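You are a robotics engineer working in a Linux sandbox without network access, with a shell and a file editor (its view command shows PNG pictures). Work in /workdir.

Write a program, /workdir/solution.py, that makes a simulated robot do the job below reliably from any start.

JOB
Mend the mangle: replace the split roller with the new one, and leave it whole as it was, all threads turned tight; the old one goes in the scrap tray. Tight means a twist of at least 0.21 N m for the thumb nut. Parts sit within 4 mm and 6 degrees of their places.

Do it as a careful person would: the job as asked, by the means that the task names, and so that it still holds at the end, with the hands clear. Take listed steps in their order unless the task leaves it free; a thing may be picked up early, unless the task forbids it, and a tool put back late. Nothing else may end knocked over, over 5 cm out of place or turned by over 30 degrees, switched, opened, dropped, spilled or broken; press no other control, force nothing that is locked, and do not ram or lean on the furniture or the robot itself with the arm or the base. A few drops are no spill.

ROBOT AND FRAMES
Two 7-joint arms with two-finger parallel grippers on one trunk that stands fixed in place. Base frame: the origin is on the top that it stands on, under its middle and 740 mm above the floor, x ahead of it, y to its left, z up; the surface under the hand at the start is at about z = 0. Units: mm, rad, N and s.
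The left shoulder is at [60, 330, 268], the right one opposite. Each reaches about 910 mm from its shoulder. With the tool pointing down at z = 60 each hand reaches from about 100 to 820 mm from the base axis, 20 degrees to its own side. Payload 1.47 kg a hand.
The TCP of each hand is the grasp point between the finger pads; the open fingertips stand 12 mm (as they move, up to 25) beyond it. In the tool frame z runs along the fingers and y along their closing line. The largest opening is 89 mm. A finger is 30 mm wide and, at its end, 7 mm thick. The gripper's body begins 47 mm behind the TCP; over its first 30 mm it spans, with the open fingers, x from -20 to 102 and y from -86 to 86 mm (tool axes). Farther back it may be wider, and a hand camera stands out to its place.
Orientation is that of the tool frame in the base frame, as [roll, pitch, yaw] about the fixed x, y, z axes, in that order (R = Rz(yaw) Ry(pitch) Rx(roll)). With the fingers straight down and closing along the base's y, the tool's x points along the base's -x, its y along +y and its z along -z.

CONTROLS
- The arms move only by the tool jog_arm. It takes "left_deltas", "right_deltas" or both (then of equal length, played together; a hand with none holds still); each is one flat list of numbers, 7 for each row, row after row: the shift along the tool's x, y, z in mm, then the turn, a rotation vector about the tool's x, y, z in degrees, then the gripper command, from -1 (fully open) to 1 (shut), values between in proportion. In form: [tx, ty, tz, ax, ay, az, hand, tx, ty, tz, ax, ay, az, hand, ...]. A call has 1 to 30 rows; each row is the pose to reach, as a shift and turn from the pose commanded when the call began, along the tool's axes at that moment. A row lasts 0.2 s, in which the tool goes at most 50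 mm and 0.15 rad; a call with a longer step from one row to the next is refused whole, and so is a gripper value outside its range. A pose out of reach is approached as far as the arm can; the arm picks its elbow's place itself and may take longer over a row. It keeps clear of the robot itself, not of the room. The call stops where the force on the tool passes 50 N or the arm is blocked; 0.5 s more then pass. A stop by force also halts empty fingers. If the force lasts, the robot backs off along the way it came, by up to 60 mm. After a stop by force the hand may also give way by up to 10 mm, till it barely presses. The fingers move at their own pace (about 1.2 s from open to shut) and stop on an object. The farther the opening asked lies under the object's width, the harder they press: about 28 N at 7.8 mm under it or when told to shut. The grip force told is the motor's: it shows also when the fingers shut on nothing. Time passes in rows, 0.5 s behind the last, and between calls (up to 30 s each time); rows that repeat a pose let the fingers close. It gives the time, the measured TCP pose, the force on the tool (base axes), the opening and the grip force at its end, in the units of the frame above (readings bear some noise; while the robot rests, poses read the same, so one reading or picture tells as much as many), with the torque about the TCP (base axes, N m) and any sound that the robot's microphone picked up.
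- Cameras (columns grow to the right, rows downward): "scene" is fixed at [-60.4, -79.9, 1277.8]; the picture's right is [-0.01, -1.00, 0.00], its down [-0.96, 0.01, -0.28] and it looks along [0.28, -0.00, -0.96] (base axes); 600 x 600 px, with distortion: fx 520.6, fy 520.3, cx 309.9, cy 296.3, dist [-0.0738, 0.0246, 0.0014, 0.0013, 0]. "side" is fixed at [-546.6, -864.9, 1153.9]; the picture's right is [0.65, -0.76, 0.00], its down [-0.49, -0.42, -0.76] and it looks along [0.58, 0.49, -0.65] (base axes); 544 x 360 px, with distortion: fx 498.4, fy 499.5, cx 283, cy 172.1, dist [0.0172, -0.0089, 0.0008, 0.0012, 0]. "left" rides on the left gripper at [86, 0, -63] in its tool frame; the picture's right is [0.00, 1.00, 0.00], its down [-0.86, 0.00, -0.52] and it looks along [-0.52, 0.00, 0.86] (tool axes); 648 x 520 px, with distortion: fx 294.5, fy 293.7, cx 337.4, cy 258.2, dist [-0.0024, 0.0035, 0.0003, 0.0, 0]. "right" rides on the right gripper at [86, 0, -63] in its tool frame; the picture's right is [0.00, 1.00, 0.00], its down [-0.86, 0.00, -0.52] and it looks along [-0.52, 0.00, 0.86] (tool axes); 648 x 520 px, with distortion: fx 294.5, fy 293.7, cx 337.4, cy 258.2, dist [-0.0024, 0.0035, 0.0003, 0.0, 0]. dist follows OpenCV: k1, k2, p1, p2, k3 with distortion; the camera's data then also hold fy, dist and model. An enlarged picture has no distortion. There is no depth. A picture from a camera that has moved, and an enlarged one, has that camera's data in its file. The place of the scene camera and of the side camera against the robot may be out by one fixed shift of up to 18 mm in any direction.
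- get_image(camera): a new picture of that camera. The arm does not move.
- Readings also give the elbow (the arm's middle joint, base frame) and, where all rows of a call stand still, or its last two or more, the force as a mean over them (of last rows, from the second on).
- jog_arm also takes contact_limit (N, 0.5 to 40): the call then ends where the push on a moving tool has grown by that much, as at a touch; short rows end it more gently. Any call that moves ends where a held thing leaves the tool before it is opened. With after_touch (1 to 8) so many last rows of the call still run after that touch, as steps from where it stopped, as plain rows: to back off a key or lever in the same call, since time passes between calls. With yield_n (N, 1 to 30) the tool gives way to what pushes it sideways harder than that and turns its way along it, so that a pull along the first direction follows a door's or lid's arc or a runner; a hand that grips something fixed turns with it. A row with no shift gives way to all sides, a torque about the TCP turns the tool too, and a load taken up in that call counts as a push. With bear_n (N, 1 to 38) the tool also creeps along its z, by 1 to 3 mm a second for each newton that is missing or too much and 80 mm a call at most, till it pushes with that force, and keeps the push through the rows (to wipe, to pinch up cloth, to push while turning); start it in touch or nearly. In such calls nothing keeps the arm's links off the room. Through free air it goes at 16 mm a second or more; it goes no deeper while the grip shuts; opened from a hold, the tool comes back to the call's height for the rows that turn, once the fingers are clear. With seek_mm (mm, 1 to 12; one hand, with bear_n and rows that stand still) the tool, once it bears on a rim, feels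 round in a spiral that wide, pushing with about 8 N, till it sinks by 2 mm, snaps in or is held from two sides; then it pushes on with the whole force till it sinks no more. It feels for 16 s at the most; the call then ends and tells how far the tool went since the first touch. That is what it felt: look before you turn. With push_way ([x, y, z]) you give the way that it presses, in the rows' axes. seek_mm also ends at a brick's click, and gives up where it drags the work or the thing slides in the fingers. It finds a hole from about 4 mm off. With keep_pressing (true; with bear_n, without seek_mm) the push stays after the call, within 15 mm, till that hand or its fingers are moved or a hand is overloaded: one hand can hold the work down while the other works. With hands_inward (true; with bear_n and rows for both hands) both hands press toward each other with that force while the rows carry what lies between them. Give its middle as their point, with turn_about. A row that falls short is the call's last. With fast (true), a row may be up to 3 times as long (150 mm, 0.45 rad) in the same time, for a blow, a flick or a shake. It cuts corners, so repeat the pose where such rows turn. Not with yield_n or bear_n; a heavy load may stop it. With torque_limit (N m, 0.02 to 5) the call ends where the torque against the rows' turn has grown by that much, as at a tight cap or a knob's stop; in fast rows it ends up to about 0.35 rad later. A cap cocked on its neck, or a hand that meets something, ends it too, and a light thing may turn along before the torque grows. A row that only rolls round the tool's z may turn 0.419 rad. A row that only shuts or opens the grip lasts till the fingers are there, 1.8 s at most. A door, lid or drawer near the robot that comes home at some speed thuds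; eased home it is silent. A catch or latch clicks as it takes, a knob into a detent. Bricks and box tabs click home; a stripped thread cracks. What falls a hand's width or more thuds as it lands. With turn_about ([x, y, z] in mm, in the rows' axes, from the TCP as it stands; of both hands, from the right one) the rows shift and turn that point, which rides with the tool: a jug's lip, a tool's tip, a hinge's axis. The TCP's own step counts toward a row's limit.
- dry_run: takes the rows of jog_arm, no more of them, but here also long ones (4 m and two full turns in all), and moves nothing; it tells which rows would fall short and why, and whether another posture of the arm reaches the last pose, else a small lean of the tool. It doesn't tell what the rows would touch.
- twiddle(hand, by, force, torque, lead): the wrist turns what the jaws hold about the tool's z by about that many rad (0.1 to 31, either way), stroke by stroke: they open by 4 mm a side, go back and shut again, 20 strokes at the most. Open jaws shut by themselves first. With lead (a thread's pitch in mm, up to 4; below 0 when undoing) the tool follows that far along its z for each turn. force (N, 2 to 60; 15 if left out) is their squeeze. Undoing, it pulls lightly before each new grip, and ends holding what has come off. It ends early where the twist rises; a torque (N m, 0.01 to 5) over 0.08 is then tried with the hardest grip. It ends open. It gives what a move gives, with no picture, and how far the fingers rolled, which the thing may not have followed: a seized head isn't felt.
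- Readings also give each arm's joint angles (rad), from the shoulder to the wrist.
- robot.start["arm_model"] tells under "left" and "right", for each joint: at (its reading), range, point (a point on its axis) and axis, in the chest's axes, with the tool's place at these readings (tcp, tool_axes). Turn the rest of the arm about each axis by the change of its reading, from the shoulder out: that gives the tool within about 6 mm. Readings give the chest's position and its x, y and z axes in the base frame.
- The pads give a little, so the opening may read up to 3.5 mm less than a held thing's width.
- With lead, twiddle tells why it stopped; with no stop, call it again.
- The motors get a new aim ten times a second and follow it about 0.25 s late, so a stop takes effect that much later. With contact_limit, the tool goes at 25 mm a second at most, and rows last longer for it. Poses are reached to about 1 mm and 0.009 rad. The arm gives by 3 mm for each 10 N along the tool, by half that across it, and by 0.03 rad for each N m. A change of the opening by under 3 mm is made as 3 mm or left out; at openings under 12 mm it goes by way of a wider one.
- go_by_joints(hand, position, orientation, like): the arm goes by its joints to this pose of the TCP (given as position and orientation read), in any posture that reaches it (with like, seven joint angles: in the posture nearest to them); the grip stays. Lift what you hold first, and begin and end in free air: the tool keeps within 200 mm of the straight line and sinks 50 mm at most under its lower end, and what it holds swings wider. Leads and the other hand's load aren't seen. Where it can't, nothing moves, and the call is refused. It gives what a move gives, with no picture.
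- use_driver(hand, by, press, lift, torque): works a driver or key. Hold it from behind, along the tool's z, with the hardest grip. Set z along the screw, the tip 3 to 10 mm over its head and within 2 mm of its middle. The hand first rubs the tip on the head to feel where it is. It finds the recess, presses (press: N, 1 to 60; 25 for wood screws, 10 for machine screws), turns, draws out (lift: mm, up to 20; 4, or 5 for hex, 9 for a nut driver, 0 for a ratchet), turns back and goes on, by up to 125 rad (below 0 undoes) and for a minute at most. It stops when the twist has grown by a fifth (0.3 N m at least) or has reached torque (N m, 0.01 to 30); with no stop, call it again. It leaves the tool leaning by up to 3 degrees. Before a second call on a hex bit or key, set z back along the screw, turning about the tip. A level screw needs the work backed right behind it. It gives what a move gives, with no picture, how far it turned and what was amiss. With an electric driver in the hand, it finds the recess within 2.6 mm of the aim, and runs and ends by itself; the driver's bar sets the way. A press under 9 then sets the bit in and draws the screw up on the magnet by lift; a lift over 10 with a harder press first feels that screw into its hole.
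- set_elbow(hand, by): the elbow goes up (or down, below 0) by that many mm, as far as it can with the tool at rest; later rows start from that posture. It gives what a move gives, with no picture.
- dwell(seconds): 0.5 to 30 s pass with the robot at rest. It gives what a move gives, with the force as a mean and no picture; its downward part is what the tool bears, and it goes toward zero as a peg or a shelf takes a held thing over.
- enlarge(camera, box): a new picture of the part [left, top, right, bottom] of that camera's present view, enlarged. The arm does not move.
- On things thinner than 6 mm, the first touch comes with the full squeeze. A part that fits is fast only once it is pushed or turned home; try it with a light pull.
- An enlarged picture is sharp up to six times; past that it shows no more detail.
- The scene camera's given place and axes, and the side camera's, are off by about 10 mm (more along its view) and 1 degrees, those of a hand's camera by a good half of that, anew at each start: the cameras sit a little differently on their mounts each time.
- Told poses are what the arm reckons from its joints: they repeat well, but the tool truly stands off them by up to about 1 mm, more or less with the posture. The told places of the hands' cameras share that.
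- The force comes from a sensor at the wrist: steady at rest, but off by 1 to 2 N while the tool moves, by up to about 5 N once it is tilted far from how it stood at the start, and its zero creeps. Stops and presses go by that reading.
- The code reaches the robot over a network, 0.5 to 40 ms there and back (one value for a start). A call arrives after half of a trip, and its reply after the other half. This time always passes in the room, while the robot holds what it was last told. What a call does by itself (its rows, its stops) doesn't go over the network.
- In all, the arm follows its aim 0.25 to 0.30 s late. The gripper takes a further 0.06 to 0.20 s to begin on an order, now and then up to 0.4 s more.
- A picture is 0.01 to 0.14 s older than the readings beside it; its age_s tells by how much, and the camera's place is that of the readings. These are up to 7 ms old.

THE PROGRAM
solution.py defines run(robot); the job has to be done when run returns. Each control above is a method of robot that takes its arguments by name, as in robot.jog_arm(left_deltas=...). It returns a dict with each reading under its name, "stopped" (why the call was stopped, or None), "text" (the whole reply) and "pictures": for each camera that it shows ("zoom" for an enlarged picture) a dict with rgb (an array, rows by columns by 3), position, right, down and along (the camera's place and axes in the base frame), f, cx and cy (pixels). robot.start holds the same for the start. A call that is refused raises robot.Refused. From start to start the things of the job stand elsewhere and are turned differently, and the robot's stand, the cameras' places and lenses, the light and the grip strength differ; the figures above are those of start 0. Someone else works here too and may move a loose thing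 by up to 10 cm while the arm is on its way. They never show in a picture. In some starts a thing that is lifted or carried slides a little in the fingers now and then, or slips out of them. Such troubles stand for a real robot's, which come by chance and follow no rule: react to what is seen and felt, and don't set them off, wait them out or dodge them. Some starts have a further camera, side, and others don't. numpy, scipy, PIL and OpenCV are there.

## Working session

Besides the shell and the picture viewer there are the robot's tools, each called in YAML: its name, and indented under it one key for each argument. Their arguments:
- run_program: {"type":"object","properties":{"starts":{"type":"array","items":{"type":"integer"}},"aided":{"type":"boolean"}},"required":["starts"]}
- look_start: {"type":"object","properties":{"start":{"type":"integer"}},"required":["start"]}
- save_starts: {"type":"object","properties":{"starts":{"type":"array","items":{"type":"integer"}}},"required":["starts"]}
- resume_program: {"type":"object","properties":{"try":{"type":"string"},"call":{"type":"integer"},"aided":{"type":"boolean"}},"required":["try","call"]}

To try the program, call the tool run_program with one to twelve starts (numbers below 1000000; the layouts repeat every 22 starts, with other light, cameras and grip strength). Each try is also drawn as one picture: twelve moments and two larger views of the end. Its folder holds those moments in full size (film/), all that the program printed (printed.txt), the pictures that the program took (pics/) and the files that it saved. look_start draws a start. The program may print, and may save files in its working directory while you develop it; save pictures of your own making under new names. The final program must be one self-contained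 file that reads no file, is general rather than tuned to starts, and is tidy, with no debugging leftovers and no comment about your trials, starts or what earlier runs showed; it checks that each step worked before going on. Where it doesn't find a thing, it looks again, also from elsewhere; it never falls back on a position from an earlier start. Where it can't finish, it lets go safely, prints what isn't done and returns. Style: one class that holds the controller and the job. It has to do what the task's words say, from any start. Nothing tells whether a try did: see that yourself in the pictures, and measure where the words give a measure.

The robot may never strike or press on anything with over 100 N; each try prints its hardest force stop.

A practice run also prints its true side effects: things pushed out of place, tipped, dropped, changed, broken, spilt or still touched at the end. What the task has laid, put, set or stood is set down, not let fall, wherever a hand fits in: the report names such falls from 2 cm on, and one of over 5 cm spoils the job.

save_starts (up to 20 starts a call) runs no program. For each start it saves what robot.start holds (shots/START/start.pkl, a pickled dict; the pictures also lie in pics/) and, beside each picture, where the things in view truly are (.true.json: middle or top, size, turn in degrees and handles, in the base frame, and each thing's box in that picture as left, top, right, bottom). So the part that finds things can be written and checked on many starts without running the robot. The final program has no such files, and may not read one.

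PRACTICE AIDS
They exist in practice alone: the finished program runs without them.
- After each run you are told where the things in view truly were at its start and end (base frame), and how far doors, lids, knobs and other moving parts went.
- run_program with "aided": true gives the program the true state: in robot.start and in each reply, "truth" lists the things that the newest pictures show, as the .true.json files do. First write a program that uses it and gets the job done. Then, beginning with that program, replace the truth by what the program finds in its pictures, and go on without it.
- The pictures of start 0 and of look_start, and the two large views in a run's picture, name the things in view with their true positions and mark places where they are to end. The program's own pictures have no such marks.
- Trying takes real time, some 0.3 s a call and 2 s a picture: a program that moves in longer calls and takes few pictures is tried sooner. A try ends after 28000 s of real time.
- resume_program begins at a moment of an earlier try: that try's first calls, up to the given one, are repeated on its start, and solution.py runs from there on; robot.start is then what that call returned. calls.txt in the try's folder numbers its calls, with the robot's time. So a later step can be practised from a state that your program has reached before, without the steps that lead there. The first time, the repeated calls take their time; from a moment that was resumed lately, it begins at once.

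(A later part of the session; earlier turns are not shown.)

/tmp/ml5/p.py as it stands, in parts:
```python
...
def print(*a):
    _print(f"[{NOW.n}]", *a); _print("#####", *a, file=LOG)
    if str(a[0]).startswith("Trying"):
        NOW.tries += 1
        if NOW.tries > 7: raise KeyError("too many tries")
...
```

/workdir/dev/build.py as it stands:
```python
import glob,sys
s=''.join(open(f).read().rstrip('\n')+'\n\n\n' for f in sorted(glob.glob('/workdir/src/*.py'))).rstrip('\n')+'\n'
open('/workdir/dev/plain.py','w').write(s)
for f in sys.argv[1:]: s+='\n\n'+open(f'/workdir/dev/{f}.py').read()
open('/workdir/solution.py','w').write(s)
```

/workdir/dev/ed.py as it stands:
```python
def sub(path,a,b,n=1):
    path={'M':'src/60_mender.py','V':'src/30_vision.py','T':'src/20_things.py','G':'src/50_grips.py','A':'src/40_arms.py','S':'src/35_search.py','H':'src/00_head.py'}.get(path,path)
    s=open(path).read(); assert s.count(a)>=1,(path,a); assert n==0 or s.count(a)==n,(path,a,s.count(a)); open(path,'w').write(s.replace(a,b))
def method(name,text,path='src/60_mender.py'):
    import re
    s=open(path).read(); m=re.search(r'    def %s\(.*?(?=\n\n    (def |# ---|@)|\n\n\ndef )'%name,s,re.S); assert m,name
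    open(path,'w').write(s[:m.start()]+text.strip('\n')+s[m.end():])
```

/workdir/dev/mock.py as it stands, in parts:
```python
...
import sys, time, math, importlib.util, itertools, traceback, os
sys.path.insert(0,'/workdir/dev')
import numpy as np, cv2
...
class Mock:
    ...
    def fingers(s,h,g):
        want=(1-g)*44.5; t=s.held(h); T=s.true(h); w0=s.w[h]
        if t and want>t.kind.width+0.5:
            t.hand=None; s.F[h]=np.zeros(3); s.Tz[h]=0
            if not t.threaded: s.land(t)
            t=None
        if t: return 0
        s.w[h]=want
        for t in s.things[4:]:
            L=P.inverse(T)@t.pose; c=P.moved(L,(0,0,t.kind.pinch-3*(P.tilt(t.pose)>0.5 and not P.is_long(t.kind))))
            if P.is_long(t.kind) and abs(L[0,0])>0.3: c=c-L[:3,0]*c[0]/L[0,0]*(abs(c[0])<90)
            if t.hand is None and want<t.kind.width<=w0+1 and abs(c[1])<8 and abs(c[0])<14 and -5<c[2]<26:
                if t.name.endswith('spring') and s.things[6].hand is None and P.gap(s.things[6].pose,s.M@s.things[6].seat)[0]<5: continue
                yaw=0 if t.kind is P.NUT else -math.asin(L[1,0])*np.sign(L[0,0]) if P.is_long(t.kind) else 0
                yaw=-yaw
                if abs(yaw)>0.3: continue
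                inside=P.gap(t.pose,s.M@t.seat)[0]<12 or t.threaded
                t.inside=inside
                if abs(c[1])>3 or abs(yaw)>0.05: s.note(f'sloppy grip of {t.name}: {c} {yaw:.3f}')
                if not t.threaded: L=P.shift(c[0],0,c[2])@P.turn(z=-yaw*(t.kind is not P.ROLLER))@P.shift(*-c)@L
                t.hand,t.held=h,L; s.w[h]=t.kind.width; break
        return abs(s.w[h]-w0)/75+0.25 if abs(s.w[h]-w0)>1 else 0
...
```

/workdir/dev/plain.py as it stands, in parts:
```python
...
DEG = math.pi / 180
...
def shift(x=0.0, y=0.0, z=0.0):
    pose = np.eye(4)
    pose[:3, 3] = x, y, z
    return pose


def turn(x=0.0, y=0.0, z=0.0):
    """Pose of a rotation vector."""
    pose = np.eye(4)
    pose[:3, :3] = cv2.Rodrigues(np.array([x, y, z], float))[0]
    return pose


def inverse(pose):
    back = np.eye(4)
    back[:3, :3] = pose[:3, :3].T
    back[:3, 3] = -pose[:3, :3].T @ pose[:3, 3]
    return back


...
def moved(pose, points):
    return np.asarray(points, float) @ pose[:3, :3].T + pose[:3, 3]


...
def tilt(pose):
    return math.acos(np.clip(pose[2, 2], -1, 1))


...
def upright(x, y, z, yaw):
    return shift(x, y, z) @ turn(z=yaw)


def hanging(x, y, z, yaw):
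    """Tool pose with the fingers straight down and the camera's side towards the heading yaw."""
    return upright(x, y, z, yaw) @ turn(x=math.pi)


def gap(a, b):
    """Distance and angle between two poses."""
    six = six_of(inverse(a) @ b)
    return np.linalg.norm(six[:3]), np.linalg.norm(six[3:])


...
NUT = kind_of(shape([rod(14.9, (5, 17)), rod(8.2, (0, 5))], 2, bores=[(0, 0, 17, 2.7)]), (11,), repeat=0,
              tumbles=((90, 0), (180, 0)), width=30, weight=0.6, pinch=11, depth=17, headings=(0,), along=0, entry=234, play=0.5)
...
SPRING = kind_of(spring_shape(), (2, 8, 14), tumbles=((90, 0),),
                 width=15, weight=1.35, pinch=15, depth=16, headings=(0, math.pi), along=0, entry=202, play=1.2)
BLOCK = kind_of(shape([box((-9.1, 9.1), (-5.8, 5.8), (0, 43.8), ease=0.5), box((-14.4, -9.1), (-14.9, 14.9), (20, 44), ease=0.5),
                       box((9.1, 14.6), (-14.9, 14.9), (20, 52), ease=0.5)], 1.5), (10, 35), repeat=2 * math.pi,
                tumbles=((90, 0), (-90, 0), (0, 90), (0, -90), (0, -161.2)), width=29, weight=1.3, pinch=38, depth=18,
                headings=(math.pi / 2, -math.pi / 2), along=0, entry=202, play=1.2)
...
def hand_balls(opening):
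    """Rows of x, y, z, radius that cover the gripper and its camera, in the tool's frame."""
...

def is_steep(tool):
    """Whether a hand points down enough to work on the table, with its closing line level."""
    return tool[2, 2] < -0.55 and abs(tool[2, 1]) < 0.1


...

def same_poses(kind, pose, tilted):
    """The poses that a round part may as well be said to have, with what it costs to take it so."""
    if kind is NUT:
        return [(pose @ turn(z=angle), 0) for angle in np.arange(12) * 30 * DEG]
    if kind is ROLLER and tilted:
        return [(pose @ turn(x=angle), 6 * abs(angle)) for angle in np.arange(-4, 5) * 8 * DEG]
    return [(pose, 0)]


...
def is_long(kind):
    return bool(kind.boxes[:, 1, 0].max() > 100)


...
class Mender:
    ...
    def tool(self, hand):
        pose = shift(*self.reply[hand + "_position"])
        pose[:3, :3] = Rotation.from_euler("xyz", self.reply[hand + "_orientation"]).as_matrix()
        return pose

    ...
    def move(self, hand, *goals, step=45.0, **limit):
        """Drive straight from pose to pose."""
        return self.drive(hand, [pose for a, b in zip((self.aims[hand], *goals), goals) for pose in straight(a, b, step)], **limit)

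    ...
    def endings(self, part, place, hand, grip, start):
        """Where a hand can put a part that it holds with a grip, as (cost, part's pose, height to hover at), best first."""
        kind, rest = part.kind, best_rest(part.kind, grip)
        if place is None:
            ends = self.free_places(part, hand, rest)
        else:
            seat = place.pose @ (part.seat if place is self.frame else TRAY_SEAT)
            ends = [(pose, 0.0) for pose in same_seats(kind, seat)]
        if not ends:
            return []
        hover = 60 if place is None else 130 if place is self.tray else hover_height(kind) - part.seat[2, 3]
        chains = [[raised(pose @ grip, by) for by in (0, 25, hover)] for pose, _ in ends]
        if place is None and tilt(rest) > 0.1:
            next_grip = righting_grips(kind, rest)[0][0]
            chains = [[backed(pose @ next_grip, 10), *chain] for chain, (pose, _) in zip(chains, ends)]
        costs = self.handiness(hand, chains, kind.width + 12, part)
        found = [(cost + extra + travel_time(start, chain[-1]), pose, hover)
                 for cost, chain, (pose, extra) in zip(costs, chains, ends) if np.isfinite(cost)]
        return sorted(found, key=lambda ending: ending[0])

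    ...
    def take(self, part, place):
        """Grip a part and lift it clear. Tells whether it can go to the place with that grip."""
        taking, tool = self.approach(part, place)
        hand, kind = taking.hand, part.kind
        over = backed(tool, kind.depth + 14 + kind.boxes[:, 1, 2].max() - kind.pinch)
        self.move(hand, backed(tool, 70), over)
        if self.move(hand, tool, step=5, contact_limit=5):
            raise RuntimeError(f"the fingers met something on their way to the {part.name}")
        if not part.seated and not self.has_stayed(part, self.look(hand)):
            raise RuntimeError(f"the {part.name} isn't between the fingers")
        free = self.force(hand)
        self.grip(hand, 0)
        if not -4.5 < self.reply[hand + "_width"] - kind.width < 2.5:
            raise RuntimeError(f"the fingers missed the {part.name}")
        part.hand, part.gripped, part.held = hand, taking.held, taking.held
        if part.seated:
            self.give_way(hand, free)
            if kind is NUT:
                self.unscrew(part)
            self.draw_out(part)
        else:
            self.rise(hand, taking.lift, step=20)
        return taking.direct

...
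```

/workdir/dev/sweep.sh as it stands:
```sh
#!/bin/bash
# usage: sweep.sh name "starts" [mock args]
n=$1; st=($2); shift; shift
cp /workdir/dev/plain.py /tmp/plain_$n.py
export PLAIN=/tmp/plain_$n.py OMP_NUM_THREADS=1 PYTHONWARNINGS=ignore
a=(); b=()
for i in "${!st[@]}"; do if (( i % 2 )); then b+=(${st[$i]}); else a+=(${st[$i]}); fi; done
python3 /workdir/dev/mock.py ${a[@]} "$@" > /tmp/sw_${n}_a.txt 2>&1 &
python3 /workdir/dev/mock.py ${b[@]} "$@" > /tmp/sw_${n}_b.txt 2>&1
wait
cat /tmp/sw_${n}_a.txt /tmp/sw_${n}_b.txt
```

```bash
cd /workdir; cat > /tmp/e.py <<'E'
import sys; sys.path.insert(0,'/workdir/dev')
from ed import *
import re
s=open('src/50_grips.py').read()
a=s.index('def is_steep'); b=s.index('def same_poses')
s=s[:a]+'''def is_workable(kind, tool, room):
    """Whether a hand points down enough to work on the table, with its closing line level and some room under it."""
    if tool[2, 2] > -0.55 or abs(tool[2, 1]) > 0.1:
        return False
    balls = hand_balls(kind.width)
    return (moved(tool, balls[:, :3])[:, 2] - balls[:, 3]).min() > room


def best_rest(kind, grip, room=-3.5):
    """The most upright way in which a part can be set down with a grip."""
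    return min(kind.rests, key=lambda rest: tilt(rest) + 10 * (not is_workable(kind, rest @ grip, room)))


def righting_grips(kind, pose):
    """Tool poses in the frame of a toppled part. Those cost least with which it can be set down most upright.
    The spring can't be: it is taken by the clip's top and bottom, and goes into the mangle from a level hand."""
    if kind is SPRING:
        lying = shift(z=kind.pinch) @ turn(x=-math.pi / 2)
        return [(lying @ hanging(0, 0, 0, yaw) @ turn(y=pitch) @ shift(z=-19.5 - 14 * abs(pitch)), 6 * abs(pitch))
                for pitch, yaw in itertools.product(np.radians([0, 15, -15, 30]), kind.headings)]
    grips = []
    for yaw, pitch in itertools.product(np.arange(4) * 90 * DEG, np.arange(5, 360, 10) * DEG):
        centred = hanging(0, 0, kind.pinch - 3 * (kind is BLOCK), yaw) @ turn(y=pitch)
        for offset, depth in itertools.product((0, 5, 11), (20, 22.5)) if (pose @ centred)[2, 0] > -0.1 else ():
            grip = centred @ shift(x=offset, z=-depth)
            if is_workable(kind, pose @ grip, 1.5):
                grips.append((grip, 15 * tilt(best_rest(kind, grip, -1)) + offset / 10 + (depth - 20) / 2))
    return sorted(grips, key=lambda entry: entry[1])


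'''+s[b:]
open('src/50_grips.py','w').write(s)
sub('M','''for by in (0, 25, hover)] for pose, _ in ends]''','''for by in (4 * (place is None), 25, hover)] for pose, _ in ends]''')
sub('M','''        if self.move(hand, tool, step=5, contact_limit=5):
''','''        if self.move(hand, tool, step=5, contact_limit=5) and gap(self.tool(hand), tool)[0] > 2.5:
''')
sub('dev/mock.py','''t.kind.pinch-3*(P.tilt(t.pose)>0.5 and not P.is_long(t.kind))''','''t.kind.pinch-3*(P.tilt(t.pose)>0.5 and t.kind is P.BLOCK)''')
E
python3 /tmp/e.py && python3 dev/build.py && cat > /tmp/a.py <<'E'
import sys,time; sys.path.insert(0,'/workdir/dev')
from plain import *
np.set_printoptions(precision=1,suppress=True)
for kind in (NUT,BLOCK):
    for rest in kind.rests[1:]:
        t=time.time(); g=righting_grips(kind,rest); print('rest tilt %.0f'%(tilt(rest)/DEG),len(g),'%.2fs'%(time.time()-t))
        for grip,c in g[:6:2]:
            T=rest@grip; b=best_rest(kind,grip,-1); E=b@grip; balls=hand_balls(kind.width)
            print('    cost %.1f lean %.0f'%(c,math.degrees(math.asin(T[2,0]))),'-> tilt %.0f lean %.0f'%(tilt(b)/DEG,math.degrees(math.asin(E[2,0]))),moved(inverse(grip),(0,0,kind.pinch)),'room %.1f %.1f'%tuple((moved(X,balls[:,:3])[:,2]-balls[:,3]).min() for X in (T,E)))
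E
python3 /tmp/a.py;  time FORCE="nut block" dev/sweep.sh A "0 1 4 6 10 13" -s 1 2>&1 | grep -v "slips\|fell \|slipped" | cut -c1-170
```

```text
rest tilt 90 82 0.01s
    cost 1.2 lean 55 -> tilt 0 lean -35 [ 0.  -0.  22.5] room 2.7 2.0
    cost 23.6 lean -5 -> tilt 90 lean -5 [ 0. -0. 20.] room 9.2 9.2
    cost 23.6 lean 15 -> tilt 90 lean 15 [-0.  0. 20.] room 7.3 7.3
rest tilt 180 48 0.01s
    cost 25.9 lean 55 -> tilt 90 lean -35 [-11.   -0.   22.5] room 2.9 -0.4
    cost 48.4 lean 5 -> tilt 180 lean 5 [-0.  -0.  22.5] room 2.8 2.8
    cost 48.4 lean 5 -> tilt 180 lean 5 [-0.   0.  22.5] room 2.8 2.8
rest tilt 90 82 0.01s
    cost 0.0 lean 45 -> tilt 0 lean -45 [-2.1  0.  17.9] room 2.4 16.6
    cost 0.5 lean 55 -> tilt 0 lean -35 [-6.7  0.  17.5] room 5.4 21.0
    cost 1.1 lean 55 -> tilt 0 lean -35 [-12.7   0.   17.5] room 10.3 17.6
rest tilt 90 82 0.01s
    cost 0.0 lean 45 -> tilt 0 lean -45 [-2.1  0.  17.9] room 2.4 16.6
    cost 0.5 lean 55 -> tilt 0 lean -35 [-6.7  0.  17.5] room 5.4 21.0
    cost 1.1 lean 55 -> tilt 0 lean -35 [-12.7   0.   17.5] room 10.3 17.6
rest tilt 90 82 0.01s
    cost 0.0 lean 45 -> tilt 0 lean -45 [-2.1  0.  17.9] room 2.1 16.6
    cost 0.5 lean 55 -> tilt 0 lean -35 [-6.7  0.  17.5] room 5.1 21.0
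    cost 1.1 lean 55 -> tilt 0 lean -35 [-12.7   0.   17.5] room 10.0 17.6
rest tilt 90 82 0.01s
    cost 0.0 lean 45 -> tilt 0 lean -45 [-2.1  0.  17.9] room 1.9 16.6
    cost 0.5 lean 55 -> tilt 0 lean -35 [-6.7  0.  17.5] room 4.9 21.0
    cost 1.1 lean 55 -> tilt 0 lean -35 [-12.7   0.   17.5] room 9.8 17.6
rest tilt 161 72 0.01s
    cost 23.6 lean 36 -> tilt 90 lean -35 [-2.5  0.  21.7] room 1.7 3.3
    cost 24.1 lean 46 -> tilt 90 lean -25 [-7.7  0.  21.3] room 4.0 2.8
    cost 24.7 lean 46 -> tilt 90 lean -25 [-13.7   0.   21.3] room 8.3 0.3
   !! call 370 t 582 left hits table
   !! call 371 t 583 second thumb nut let go tilted
   !! call 371 t 583 left hits table
== start 0: bad [] notes 7 sim 674 cpu 30 calls 413 pics 68 real 45
    376 Trying again: no hand gets to the first thumb nut.
    391 Trying again: no hand gets to the first thumb nut.
    406 Trying again: no hand gets to the first thumb nut.
    421 Trying again: no hand gets to the first thumb nut.
   !! call 448 t 674 second thumb nut let go tilted
== start 4: bad [] notes 5 sim 772 cpu 62 calls 501 pics 90 real 78
   !! call 188 t 318 right link 6 hits new by 2.1
    527 Stopped: the first thumb nut couldn't be brought to its place. Not done: put back the first thumb nut.
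== start 10: bad ['second thumb nut'] notes 5 sim 800 cpu 75 calls 529 pics 96 real 89
   !! call 372 t 565 left hits table
   !! call 373 t 566 second thumb nut let go tilted
   !! call 373 t 567 left hits table
== start 1: bad [] notes 7 sim 648 cpu 26 calls 412 pics 64 real 40
   !! call 191 t 317 right link 6 hits new by 1.7
    328 Trying again: no hand gets to the first thumb nut.
    343 Trying again: no hand gets to the first thumb nut.
    358 Trying again: no hand gets to the first thumb nut.
    373 Trying again: no hand gets to the first thumb nut.
    394 Trying again: the right hand finds no way with the first thumb nut.
    396 Trying again: the right hand finds no way with the first thumb nut.
    398 Trying again: the right hand finds no way with the first thumb nut.
    400 Trying again: the right hand finds no way with the first thumb nut.
    401 Trying again: the right hand finds no way with the first thumb nut.
    401 Stopped: the first thumb nut couldn't be brought to its place. Not done: put back the first thumb nut.
    402 Trying again: the right hand finds no way with the first thumb nut.
    403 Trying again: the right hand finds no way with the first thumb nut.
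    404 Trying again: the right hand finds no way with the first thumb nut.
    405 Trying again: the right hand finds no way with the first thumb nut.
    406 Trying again: the right hand finds no way with the first thumb nut.
    407 Trying again: the right hand finds no way with the first thumb nut.
    408 Trying again: the right hand finds no way with the first thumb nut.
    409 Trying again: the right hand finds no way with the first thumb nut.
    410 Trying again: the right hand finds no way with the first thumb nut.
    410 The first thumb nut couldn't be set down: the first thumb nut couldn't be brought to its place.
    410 The right hand isn't aside: the right arm finds no way aside.
== start 6: bad ['first thumb nut'] notes 5 sim 600 cpu 47 calls 410 pics 73 real 60
== start 13: bad [] notes 4 sim 650 cpu 21 calls 395 pics 62 real 34
real	3m33.262s
user	5m38.638s
sys	0m6.574s
```

```bash
cd /workdir; ls; wc -l src/*.py; ls runs | tail -30; nproc
```

```text
dev
pics
runs
shots
solution.py
src
start0
summ.py
  108 src/00_head.py
   79 src/10_solids.py
   93 src/20_things.py
  175 src/30_vision.py
   92 src/35_search.py
  169 src/40_arms.py
   96 src/50_grips.py
  886 src/60_mender.py
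 1698 total
003_start16
004_start16
005_start16
006_start16
007_start16
008_start16
009_start0
009_start1
009_start2
009_start7
010_start12
010_start16
011_start4
012_start4
013_start4
014_start4
015_start4
016_start4
017_start2
017_start6
017_start7
2
```

```bash
cd /workdir; cat src/00_head.py src/10_solids.py src/20_things.py
```

```text
"""Mend the mangle: strip it from the top, change the split roller, build it up again.

Lengths are in mm and angles in rad. Poses are 4 x 4 matrices in the robot's base frame. Parts are found
by fitting their shapes to the edges in the hand cameras' pictures; the arms' ways are tried on a model
of the robot and the table before they are driven.
"""
import itertools
import math
from types import SimpleNamespace as Record

import cv2
import numpy as np
from scipy.optimize import least_squares
from scipy.spatial import ConvexHull
from scipy.spatial.transform import Rotation

DEG = math.pi / 180
HANDS = ("left", "right")
UP = np.array([0.0, 0.0, 1.0])


# ---------------------------------------------------------------------------------------------- poses

def shift(x=0.0, y=0.0, z=0.0):
    pose = np.eye(4)
    pose[:3, 3] = x, y, z
    return pose


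def turn(x=0.0, y=0.0, z=0.0):
    """Pose of a rotation vector."""
    pose = np.eye(4)
    pose[:3, :3] = cv2.Rodrigues(np.array([x, y, z], float))[0]
    return pose


def inverse(pose):
    back = np.eye(4)
    back[:3, :3] = pose[:3, :3].T
    back[:3, 3] = -pose[:3, :3].T @ pose[:3, 3]
    return back


def pose_of(six):
    return shift(*six[:3]) @ turn(*six[3:])


def six_of(pose):
    return np.concatenate([pose[:3, 3], Rotation.from_matrix(pose[:3, :3]).as_rotvec()])


def moved(pose, points):
    return np.asarray(points, float) @ pose[:3, :3].T + pose[:3, 3]


def raised(pose, by):
    return shift(z=by) @ pose


def heading(pose):
    return math.atan2(pose[1, 0], pose[0, 0])


def tilt(pose):
    return math.acos(np.clip(pose[2, 2], -1, 1))


def wrapped(angle):
    return (angle + math.pi) % (2 * math.pi) - math.pi


def upright(x, y, z, yaw):
    return shift(x, y, z) @ turn(z=yaw)


def hanging(x, y, z, yaw):
    """Tool pose with the fingers straight down and the camera's side towards the heading yaw."""
    return upright(x, y, z, yaw) @ turn(x=math.pi)


def gap(a, b):
    """Distance and angle between two poses."""
    six = six_of(inverse(a) @ b)
    return np.linalg.norm(six[:3]), np.linalg.norm(six[3:])


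def between(start, goal, share, turn_share):
    six = six_of(inverse(start) @ goal)
    return start @ pose_of(np.r_[six[:3] * share, six[3:] * turn_share])


def straight(start, goal, step=45.0):
    """Poses along the straight way from start to goal, each within one row of the one before."""
    six = six_of(inverse(start) @ goal)
    count = max(1, math.ceil(np.linalg.norm(six[:3]) / step), math.ceil(np.linalg.norm(six[3:]) / 0.14))
    return [start @ pose_of(six * (index + 1) / count) for index in range(count)]


def adjoint(pose):
    """Carries a small shift and turn from a pose's own axes into the axes that the pose is given in."""
    rotation = pose[:3, :3]
    return np.block([[rotation, cross_matrix(pose[:3, 3]) @ rotation], [np.zeros((3, 3)), rotation]])


def cross_matrix(v):
    return np.array([[0, -v[2], v[1]], [v[2], 0, -v[0]], [-v[1], v[0], 0]])


# --------------------------------------------------------------------------------------------- shapes

def solid(points, colour="any"):
    """Convex body with its face planes, and its edges with the normals of the faces beside them."""
    points = np.asarray(points, float)
    hull = ConvexHull(points)
    edges = []
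    for face, neighbours in enumerate(hull.neighbors):
        for corner, other in enumerate(neighbours):
            normals = hull.equations[[face, other], :3]
            if face < other and normals[0] @ normals[1] < 0.99999:
                edges.append((points[np.delete(hull.simplices[face], corner)], normals))
    corners = points[hull.vertices]
    middle = (corners.min(0) + corners.max(0)) / 2
    return Record(corners=corners, planes=np.unique(hull.equations.round(6), axis=0), edges=edges, middle=middle,
                  radius=np.linalg.norm(corners - middle, axis=1).max(), colour=colour)


def box(xs, ys, zs, colour="any", ease=0.0):
    """Box between two values of each coordinate, its edges rounded with the radius ease."""
    corners = np.array(list(itertools.product(xs, ys, zs)), float)
    if ease:
        outward = np.sign(corners - corners.mean(0))
        bulges = np.r_[np.eye(3), (1 - np.eye(3)) / math.sqrt(2)]
        corners = ((corners - ease * outward)[:, None] + ease * outward[:, None] * bulges).reshape(-1, 3)
    return solid(corners, colour)


def rod(radius, ends, colour="any", axis=2, at=(0, 0), sides=36):
    """Cylinder along a coordinate axis; at holds its other two coordinates."""
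    ring = [(at[0] + radius * math.cos(a), at[1] + radius * math.sin(a)) for a in np.arange(sides) * 2 * math.pi / sides]
    return solid([(*point[:axis], end, *point[axis:]) for point in ring for end in ends], colour)


def depth_in(body, points):
    """How far points lie inside a convex body; below 0 outside."""
    return -(points @ body.planes[:, :3].T + body.planes[:, 3]).max(1)


def shape(solids, spacing, bores=()):
    """A thing made of convex bodies, with points along its edges. A bore (x, y, z, radius) adds the rim of a hole
    in a top face."""
    marks = []
    for body in solids:
        found = []
        for (a, b), normals in body.edges:
            length = np.linalg.norm(b - a)
            count = round(length / spacing + 0.3)
            for share in (np.arange(count) + 0.5) / count:
                found.append([a + share * (b - a), (b - a) / length, *normals])
        found = np.array(found)
        for other in solids:
            if other is not body:
                found = found[depth_in(other, found[:, 0]) < -0.05]
        marks.append(found)
    for x, y, z, radius in bores:
        marks.append([[(x + radius * math.cos(a), y + radius * math.sin(a), z), (-math.sin(a), math.cos(a), 0), UP, UP]
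                      for a in np.arange(16) * math.pi / 8])
    marks = np.concatenate(marks)
    bend = (marks[:, 2] * marks[:, 3]).sum(1)
    return Record(solids=solids, points=marks[:, 0], tangents=marks[:, 1], normals=marks[:, 2:],
                  sharp=(bend < 0.5) | (bend > 0.99999), corners=np.concatenate([body.corners for body in solids]))


def joined(things):
    """One shape made of several, given as (shape, pose)."""
    solids = []
    for form, pose in things:
        for body in form.solids:
            normals = body.planes[:, :3] @ pose[:3, :3].T
            solids.append(Record(planes=np.c_[normals, body.planes[:, 3] - normals @ pose[:3, 3]], radius=body.radius,
                                 middle=moved(pose, body.middle), corners=moved(pose, body.corners), colour=body.colour))
    return Record(solids=solids, corners=np.concatenate([body.corners for body in solids]),
                  points=np.concatenate([moved(pose, form.points) for form, pose in things]),
                  tangents=np.concatenate([form.tangents @ pose[:3, :3].T for form, pose in things]),
                  normals=np.concatenate([form.normals @ pose[:3, :3].T for form, pose in things]),
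                  sharp=np.concatenate([form.sharp for form, _ in things]))


def frame_shape():
    """The mangle's frame with the crank roller: x runs along the rollers, the origin lies on the table."""
    solids = [box((-140, 140), (-70, 70), (0, 12), "blue", ease=2.5), rod(22, (-99.7, 99.7), None, axis=0, at=(0, 85)),
              solid([(x, y, z) for x in (-112, 112) for y, z in ((-42, 39), (42, 39), (0, 56))], None)]
    for end in (1, -1):
        faces = (112 * end, 128 * end)
        solids.append(rod(2.95, (202, 234), None, at=(120 * end, 20 * end), sides=16))
        solids.append(solid([(x, y, z) for x in faces for y, z in ((-60, 12), (60, 12), (-42, 79), (42, 79))], "blue"))
        for side in (1, -1):
            cheek = [(x, side * y, z) for x in faces for y in (7, 33.5) for z in (110, 199)]
            top = [(x, side * y, 202) for x in (112.4 * end, 127.6 * end) for y in (8.8, 30)]
            haunch = [(x, side * y, z) for x in faces for y, z in ((7, 79), (42, 79), (33.5, 110), (7, 110))]
            solids += [solid(cheek + top, "blue"), solid(haunch, "blue")]
    return shape(solids, 4)


def spring_shape():
    stations = [0, 11, 28, 45, 62, 80, 104, 128]
    solids = [box((-11, 11), (-7.5, 7.5), (7.4, 22.5), ease=0.5)]
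    for end, (inner, outer) in itertools.product((1, -1), zip(stations[1:], stations[2:])):
        thickness = 3 * (1 + (outer <= 80) + (outer <= 45))
        solids.append(solid([(end * x, y, 12.5 * max(0, 1 - (x / 104) ** 2) + z)
                             for x in (inner, outer) for y in (-5.9, 5.9) for z in (0, thickness)]))
    return shape(solids, 2.5)


def roller_shape(colour):
    return shape([rod(22, (-99.7, 99.7), colour, axis=0), rod(15.8, (-109.5, 109.5), None, axis=0),
                  rod(6.1, (-136, 136), None, axis=0, sides=16)], 4)


def finger_shape(opening):
    """What the fingers hide from the hand's camera, in the tool's frame."""
    half, tip = opening / 2, fingertip(opening)
    joints = ((16.5, -0.7, 8.5, -30, 1), (17, -0.7, 15, -62, -20), (20, -4, 30, -85, -48))
    fingers = [box((-x, x), (side * (half + inner), side * (half + outer)), (tip + back, tip + front))
               for x, inner, outer, back, front in joints for side in (1, -1)]
    return Record(solids=[*fingers, box((-20, 20), (-50, 50), (-60, -46))])


def fingertip(opening):
    """How far the fingertips stand beyond the TCP."""
    return math.sqrt(55 ** 2 - (opening / 2 - 9) ** 2) - 30


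def kind_of(form, levels, repeat=math.pi, extra=(), tumbles=(), **facts):
    """A kind of thing. It is looked for in slices at the levels, and looks the same after a turn by repeat.
    The boxes round its bodies, and the extra ones, are what the arms keep clear of. Its rests are the poses in
    which it can lie on the table: upright, and after each of the tumbles (degrees about its x and y)."""
    boxes = np.array([(body.corners.min(0), body.corners.max(0)) for body in (*form.solids, *extra)])
    turns = [turn(*np.radians(tumble)) for tumble in ((0, 0), *tumbles)]
    rests = [raised(pose, -moved(pose, form.corners)[:, 2].min()) for pose in turns]
    return Record(form=form, levels=levels, repeat=repeat, boxes=boxes, rests=rests, **facts)


# A part is gripped at its width, at the height pinch over its origin, which then lies depth beyond the TCP. The
# camera's side of the hand points to one of its headings. It enters the mangle with its origin at the height entry.
FRAME = kind_of(frame_shape(), (6, 150, 210), extra=[box((-205, 205), (-20, 20), (15, 105))])
NUT = kind_of(shape([rod(14.9, (5, 17)), rod(8.2, (0, 5))], 2, bores=[(0, 0, 17, 2.7)]), (11,), repeat=0,
              tumbles=((90, 0), (180, 0)), width=30, weight=0.6, pinch=11, depth=17, headings=(0,), along=0, entry=234, play=0.5)
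BAR = kind_of(shape([box((-104, 104), (-18, 18), (0, 16), "wood", ease=1.75),
                     *(box((101.1 * end, 139 * end), (-33, 33), (0, 16), "wood") for end in (1, -1))],
                    3, bores=[(120, 20, 16, 3.55), (-120, -20, 16, 3.55)]), (8,),
              width=36, weight=1.6, pinch=8, depth=19, headings=(0, math.pi), along=32, entry=234, play=0.6)
SPRING = kind_of(spring_shape(), (2, 8, 14), tumbles=((90, 0),),
                 width=15, weight=1.35, pinch=15, depth=16, headings=(0, math.pi), along=0, entry=202, play=1.2)
BLOCK = kind_of(shape([box((-9.1, 9.1), (-5.8, 5.8), (0, 43.8), ease=0.5), box((-14.4, -9.1), (-14.9, 14.9), (20, 44), ease=0.5),
                       box((9.1, 14.6), (-14.9, 14.9), (20, 52), ease=0.5)], 1.5), (10, 35), repeat=2 * math.pi,
                tumbles=((90, 0), (-90, 0), (0, 90), (0, -90), (0, -161.2)), width=29, weight=1.3, pinch=38, depth=18,
                headings=(math.pi / 2, -math.pi / 2), along=0, entry=202, play=1.2)
ROLLER = kind_of(roller_shape("pale"), (0,),
                 width=44, weight=6.0, pinch=0, depth=12, headings=(0, math.pi), along=0, entry=208, play=2.2)
TRAY = kind_of(shape([box((-155, 155), (-55, 55), (0, 4), "pale"),
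                      *(box((-155, 155), (52 * side, 55 * side), (4, 30)) for side in (1, -1)),
                      *(box((152 * end, 155 * end), (-52, 52), (4, 30)) for end in (1, -1))], 5), (3,))
REST = kind_of(shape([box((-130, 130), (-30, 30), (0, 8), "wood"),
                      *(box((114 * end, 126 * end), (-20, 20), (8, 37), "wood") for end in (1, -1))], 5), (6,))
LEAFLET = kind_of(shape([solid([(x, y + thick, z) for x in (-210, 210) for y, z in ((-96, 0), (84, 265)) for thick in (0, 12)],
                               "pale")], 8), (25, 130, 240), repeat=2 * math.pi)
LEAFLET.boxes = np.array([((-215, 0.68 * z - 102, 0), (215, 102, z + 45)) for z in range(0, 265, 45)])

STACK = (("first thumb nut", NUT, upright(120, 20, 218, 0)),
         ("second thumb nut", NUT, upright(-120, -20, 218, math.pi)),
         ("top bar", BAR, shift(z=202)),
         ("leaf spring", SPRING, shift(z=178)),
         ("first bearing block", BLOCK, shift(120, 0, 134)),
         ("second bearing block", BLOCK, upright(-120, 0, 134, math.pi)))
ROLLER_SEAT = shift(z=128.6)
TRAY_SEAT = shift(z=26)
THREAD_TURNS, THREAD_PITCH = 6.0, 1.0
TIGHT_TWIST, WANTED_TWIST = 0.21, 0.28
```

```bash
cd /workdir; cat src/30_vision.py src/35_search.py
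```

```text
# --------------------------------------------------------------------------------------------- vision

def camera_of(picture):
    """The told pose of a picture's camera."""
    pose = shift(*picture["position"])
    pose[:3, :3] = Rotation.from_matrix(np.array([picture[axis] for axis in ("right", "down", "along")]).T).as_matrix()
    return pose


def view_of(picture):
    """A picture without distortion."""
    rgb = np.ascontiguousarray(picture["rgb"][:, :, :3], np.uint8)
    lens = np.array([[picture["f"], 0, picture["cx"]], [0, picture.get("fy", picture["f"]), picture["cy"]], [0, 0, 1.0]])
    if np.any(picture.get("dist", 0)):
        maps = cv2.initUndistortRectifyMap(lens, np.array(picture["dist"], float), None, lens, rgb.shape[1::-1], cv2.CV_32F)
        rgb = cv2.remap(rgb, *maps, cv2.INTER_CUBIC, borderMode=cv2.BORDER_REPLICATE)
    tone = np.sqrt(cv2.GaussianBlur(rgb.astype(np.float32), (0, 0), 0.7) + 12) * 22
    return Record(rgb=rgb, tone=tone, lens=lens, size=np.array(rgb.shape[1::-1]))


def project(view, points):
    """Pixels and depths of points."""
    local = moved(inverse(view.pose), points)
    depth = local[..., 2]
    return local[..., :2] / np.maximum(depth, 1)[..., None] * view.lens[[0, 1], [0, 1]] + view.lens[:2, 2], depth


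def in_picture(view, points, border=2):
    pixels, depth = project(view, points)
    return (depth > 20) & (pixels >= border).all(-1) & (pixels <= view.size - 1 - border).all(-1)


def hidden(eye, points, things):
    """Which points are hidden from the eye by things, given as (shape, pose)."""
    covered = np.zeros(len(points), bool)
    for form, pose in things:
        back = inverse(pose)
        start, rays = moved(back, eye), (points - eye) @ back[:3, :3].T
        lengths = np.linalg.norm(rays, axis=1)
        for body in form.solids:
            offset = body.middle - start
            near = np.flatnonzero(~covered & (offset @ offset - (rays @ offset / lengths) ** 2 < body.radius ** 2))
            if len(near):
                speed = rays[near] @ body.planes[:, :3].T
                speed[np.abs(speed) < 1e-9] = 1e-9
                cross = -(body.planes[:, :3] @ start + body.planes[:, 3]) / speed
                enter = np.where(speed < 0, cross, 0).max(1)
                leave = np.minimum(np.where(speed > 0, cross, 1).min(1), 1)
                covered[near[(leave - enter) * lengths[near] > 0.6]] = True
    return covered


def behind_robot(view, points):
    rays, centres = points - view.pose[:3, 3], view.balls.centres - view.pose[:3, 3]
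    lengths = np.linalg.norm(rays, axis=1, keepdims=True)
    along = np.clip(rays @ centres.T / lengths, 0, lengths)
    return ((centres ** 2).sum(1) - 2 * along * (rays @ centres.T) / lengths + along ** 2 < view.balls.radii ** 2).any(1)


def visible_edges(view, form, pose, others=()):
    """The edge points of a shape that a view shows, and the direction across the edge in the picture."""
    eye = moved(inverse(pose), view.pose[:3, 3])
    sight = eye - form.points
    facing = np.einsum("nij,nj->ni", form.normals, sight / np.linalg.norm(sight, axis=1)[:, None])
    outline = (facing[:, 0] > 0) != (facing[:, 1] > 0)
    index = np.flatnonzero(outline | form.sharp & (facing.min(1) > 0.1))
    points = moved(pose, form.points[index])
    keep = in_picture(view, points, 4)
    index, points = index[keep], points[keep]
    keep = ~hidden(view.pose[:3, 3], points, [(form, pose), *others, *view.covers]) & ~behind_robot(view, points)
    index, points = index[keep], points[keep]
    pixels = project(view, points)[0]
    along = project(view, points + 0.1 * form.tangents[index] @ pose[:3, :3].T)[0] - pixels
    along /= np.linalg.norm(along, axis=1)[:, None] + 1e-12
    return Record(index=index, points=points, pixels=pixels, along=along, across=along[:, ::-1] * [1, -1],
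                  outline=outline[index])


def edge_profiles(view, edges, reach):
    """Strength of the change of colour across each edge point, at offsets from -reach to reach pixels."""
    steps = np.arange(-reach - 1, reach + 2)
    line = edges.pixels[:, None] + edges.across[:, None] * steps[None, :, None]
    colours = sum(cv2.remap(view.tone, (line + edges.along[:, None] * side).astype(np.float32), None, cv2.INTER_LINEAR,
                            borderMode=cv2.BORDER_REPLICATE) for side in (-2, -1, 0, 1, 2)) / 5
    return np.linalg.norm(colours[:, 2:] - colours[:, :-2], axis=2) / 2


def edge_peaks(profiles):
    """Offsets and strengths of the three strongest edges in each profile."""
    left, middle, right = profiles[:, :-2], profiles[:, 1:-1], profiles[:, 2:]
    peaks = np.where((middle > left) & (middle >= right), middle, 0)
    offsets = np.arange(peaks.shape[1]) - peaks.shape[1] // 2 + 0.5 * (left - right) / np.minimum(left + right - 2 * middle, -1e-6)
    best = np.argsort(-peaks, axis=1)[:, :3]
    return np.take_along_axis(offsets, best, 1), np.take_along_axis(peaks, best, 1)


def edge_slopes(view, edges, pivot):
    """How many pixels each edge point moves across its edge for a small shift and turn in the pivot's axes."""
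    local = moved(inverse(view.pose), edges.points)
    focal = view.lens[[0, 1], [0, 1]] * edges.across / local[:, 2:]
    slope = np.c_[focal, -(focal * local[:, :2]).sum(1) / local[:, 2]] @ view.pose[:3, :3].T @ pivot[:3, :3]
    return np.c_[slope, np.cross(moved(inverse(pivot), edges.points), slope)]


def sweep_edges(views, form, pose, pivot, spread, others):
    """The shift and turn within about the spread that lays most edge points on edges of the pictures."""
    tables = []
    for view in views:
        edges = visible_edges(view, form, pose, others)
        if len(edges.index) >= 8:
            slopes = edge_slopes(view, edges, pivot) * spread
            reach = int(np.clip(2 * np.median(np.linalg.norm(slopes, axis=1)) + 3, 4, 70))
            strength = edge_profiles(view, edges, reach)
            strength = strength / (strength + 0.5 * strength.max(1, keepdims=True) + 6) * (0.5 + edges.outline[:, None])
            every = 1 + len(slopes) // 300
            tables.append((slopes[::every], strength[::every].astype(np.float32), reach))
    random = np.random.default_rng(0)
    best = np.zeros((1, 6))
    for scale, count in ((0.8, 3000), (0.35, 1500), (0.15, 1000), (0.06, 600)) if tables else ():
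        tries = np.r_[best, best[random.integers(len(best), size=count)] + random.normal(size=(count, 6)) * scale]
        score = -0.004 * (tries ** 2).sum(1)
        for slopes, strength, reach in tables:
            soft = cv2.GaussianBlur(strength, (0, 1), max(0.5, 0.16 * scale * reach))
            soft -= soft.mean(1, keepdims=True)
            soft[:, [0, -1]] = 0
            columns = np.clip(np.rint(tries @ slopes.T).astype(int) + reach, 0, 2 * reach)
            score += soft[np.arange(len(slopes)), columns].mean(1) / len(tables)
        best = tries[np.argsort(-score)[:max(1, count // 100)]]
    return best[0] * spread


def fit_pose(views, form, pose, spread, pivot=None, others=(), sweep=True):
    """Lay a shape on the edges in the views. The spread tells how far the pose may be off, as a shift along and a
    turn about the axes of the pivot. Gives the pose, the share of the outline that lies on edges, how many points
    of the outline are in sight, and the information matrix of the fit."""
    pivot = shift(*pose[:3, 3]) if pivot is None else pivot
    spread = np.asarray(spread, float) + 1e-6
    inner = inverse(pivot) @ pose
    six = sweep_edges(views, form, pose, pivot, spread, others) if sweep else np.zeros(6)
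    fit = Record(pose=pose, share=0.0, count=0, information=np.eye(6) * 1e-9, places=np.zeros((0, 3)), hits=np.zeros(0))
    for width in (3.0, 2.0, 1.2, 0.8, 0.8):
        pose = pivot @ pose_of(six) @ inner
        rows = []
        for number, view in enumerate(views):
            edges = visible_edges(view, form, pose, others)
            if len(edges.index):
                rows.append((edge_slopes(view, edges, pivot @ shift(*six[:3])), edges.outline,
                             np.c_[edges.pixels, np.full(len(edges.index), 100 * number)],
                             *edge_peaks(edge_profiles(view, edges, int(2.5 * width) + 2))))
        if not rows:
            return fit
        slopes, outline, places, offsets, strengths = (np.concatenate(column) for column in zip(*rows))
        trust = np.clip((strengths - 2) / 8, 0, 1) * np.sqrt(strengths / (strengths.max(1, keepdims=True) + 1e-6))
        step = np.zeros(6)
        for _ in range(4):
            weights = trust * np.exp(-0.5 * ((offsets - (slopes @ step)[:, None]) / width) ** 2)
            pick = weights.argmax(1)[:, None]
            miss = np.take_along_axis(offsets, pick, 1)[:, 0]
            weight = np.take_along_axis(weights, pick, 1)[:, 0] * np.where(outline, 1.0, 0.4)
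            information = slopes.T @ (slopes * weight[:, None]) * 0.5
            step = np.linalg.solve(information + np.diag(spread ** -2.0), slopes.T @ (weight * miss) * 0.5 - six / spread ** 2)
        six = six_of(shift(*(six + step)[:3]) @ turn(*step[3:]) @ turn(*six[3:]))
        hits = ((np.abs(offsets - (slopes @ step)[:, None]) < 1.0) & (strengths > 4)).any(1)
        fit = Record(pose=pivot @ pose_of(six) @ inner, share=hits[outline].sum() / max(1, outline.sum()),
                     count=int(outline.sum()), information=information, places=places, hits=hits)
    return fit


def outdoes(fit, rival):
    """Whether a fit is better than a rival, judged only by the edge points in which the two differ."""
    apart = np.linalg.norm(fit.places[:, None] - rival.places, axis=2) > 2.5
    own, other = fit.hits[apart.all(1)], rival.hits[apart.all(0)]
    return own.sum() / (len(own) + 4) > other.sum() / (len(other) + 4) + 0.05




def colour_masks(view):
    """Sort the pixels by their colour against the table's, which is the greenest large area."""
    logs = np.log(cv2.GaussianBlur(view.rgb.astype(np.float32), (0, 0), 1.0) + 6)
    tints = logs @ np.array([[1, 0, 0], [-1, -1, 1], [0, 1, 0]], np.float32)
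    some = tints[::4, ::4].reshape(-1, 3)
    some = some[some[:, 2] >= np.percentile(some[:, 2], 20)]
    green = -some[:, 0] - 0.45 * some[:, 1]
    table = np.median(some[green >= np.percentile(green, 85)], axis=0)
    for _ in range(3):
        apart = np.abs(some - table)[:, :2].max(1)
        table = np.median(some[apart <= apart.min() + 0.05], axis=0)
    red, blue, light = np.moveaxis(tints - table, 2, 0)
    bare = (np.hypot(red, blue) < 0.08) & (light > -0.7)
    masks = {"table": bare, "any": ~bare, "blue": (blue - 1.5 * red > 0.2) & (light < -0.2), "wood": (red > 0.1) & (blue < 0.06),
             "pale": (red > 0.04) & (red < 0.22) & (blue > 0.07) & (blue < 0.3) & (light > -0.6)}
    return {colour: mask.astype(np.uint8) for colour, mask in masks.items()}


def unhidden(view, things):
    """Mask of the pixels that show neither the robot nor the things, given as (shape, pose)."""
    mask = np.ones(view.rgb.shape[:2], np.uint8)
    for pixel, depth, radius in zip(*project(view, view.balls.centres), view.balls.radii):
        if depth > radius + 30:
            cv2.circle(mask, tuple(pixel.astype(int).tolist()), int(1.25 * radius * view.lens[0, 0] / depth), 0, -1)
    for form, pose in (*things, *view.covers):
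        for body in form.solids:
            pixels, depth = project(view, moved(pose, body.corners))
            if (depth > 5).sum() > 2:
                cv2.fillConvexPoly(mask, cv2.convexHull(pixels[depth > 5].astype(np.int32)), 0)
    return cv2.erode(mask, np.ones((5, 5), np.uint8))


def share_beside_table(views, form, pose, others):
    """The share of a shape's outline that has the bare table beside it in the views."""
    flags = [False]
    for view in views:
        edges = visible_edges(view, form, pose, others)
        pixels = edges.pixels + np.multiply.outer((-3, 3), edges.across)
        columns, rows = np.rint(pixels[:, edges.outline]).astype(int).T
        flags += list(view.colours["table"][rows, columns].any(1))
    return np.mean(flags)


def grid_of(xs, ys):
    return np.dstack([*np.meshgrid(xs, ys), np.zeros((len(ys), len(xs)))])


def colour_counts(views, masks, colour, points):
    """How many views show each point of a grid, and how many of them show it in the colour."""
    seen, hits = np.zeros((2, *points.shape[:2]), np.float32)
    for view, mask in zip(views, masks):
        pixels, depth = project(view, points)
        states = cv2.remap(mask * (1 + view.colours[colour]), pixels.astype(np.float32), None, cv2.INTER_NEAREST) * (depth > 20)
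        seen += states > 0
        hits += states > 1
    return seen, hits


def likely_poses(views, masks, kind, form, lying, grid, allowed):
    """Where on the grid a shape that lies this way matches the colours in the views best: (score, pose), best first."""
    cell = grid[0, 1, 0] - grid[0, 0, 0]
    corners = moved(lying, form.corners)
    steps = np.arange(-1, 1.001, 1 / (np.abs(corners[:, :2]).max() * 1.15 // cell + 6))
    steps *= cell / (steps[1] - steps[0])
    patch, layers = grid_of(steps, steps), []
    for z in moved(lying, [(0, 0, level) for level in kind.levels])[:, 2]:
        local = moved(inverse(lying), patch.reshape(-1, 3) + z * UP)
        for colour in {body.colour for body in form.solids} - {None}:
            inside = np.any([depth_in(body, local) > -cell / 3 for body in form.solids if body.colour == colour], axis=0)
            if inside.any():
                inside = inside.reshape(patch.shape[:2]).astype(np.float32)
                ring = cv2.dilate(inside, np.ones((9, 9))) - cv2.dilate(inside, np.ones((3, 3)))
                seen, hits = colour_counts(views, masks, colour, grid + z * UP)
                layers.append(((hits - seen / 2) / (seen + 0.2), inside / inside.sum() - ring / ring.sum()))
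    best, yaws = np.full(grid.shape[:2], -1.0), np.zeros(grid.shape[:2])
    for yaw in np.arange(0, (2 * math.pi if tilt(lying) > 0.5 else kind.repeat) + 1e-3, 6 * DEG):
        spin = cv2.getRotationMatrix2D((len(steps) // 2,) * 2, -yaw / DEG, 1)
        score = sum(cv2.filter2D(evidence, -1, cv2.warpAffine(kernel, spin, kernel.shape), borderType=cv2.BORDER_CONSTANT)
                    for evidence, kernel in layers) / len(layers)
        yaws[score > best] = yaw
        best = np.maximum(best, score)
    best[~allowed] = -1
    found = []
    while len(found) < 3 and best.max() > max([0.15] + [0.6 * score for score, _ in found]):
        peak = np.unravel_index(best.argmax(), best.shape)
        found.append((best[peak], upright(*grid[peak], yaws[peak]) @ lying))
        best[np.linalg.norm(grid - grid[peak], axis=2) < 10 * cell] = -1
    return found
```

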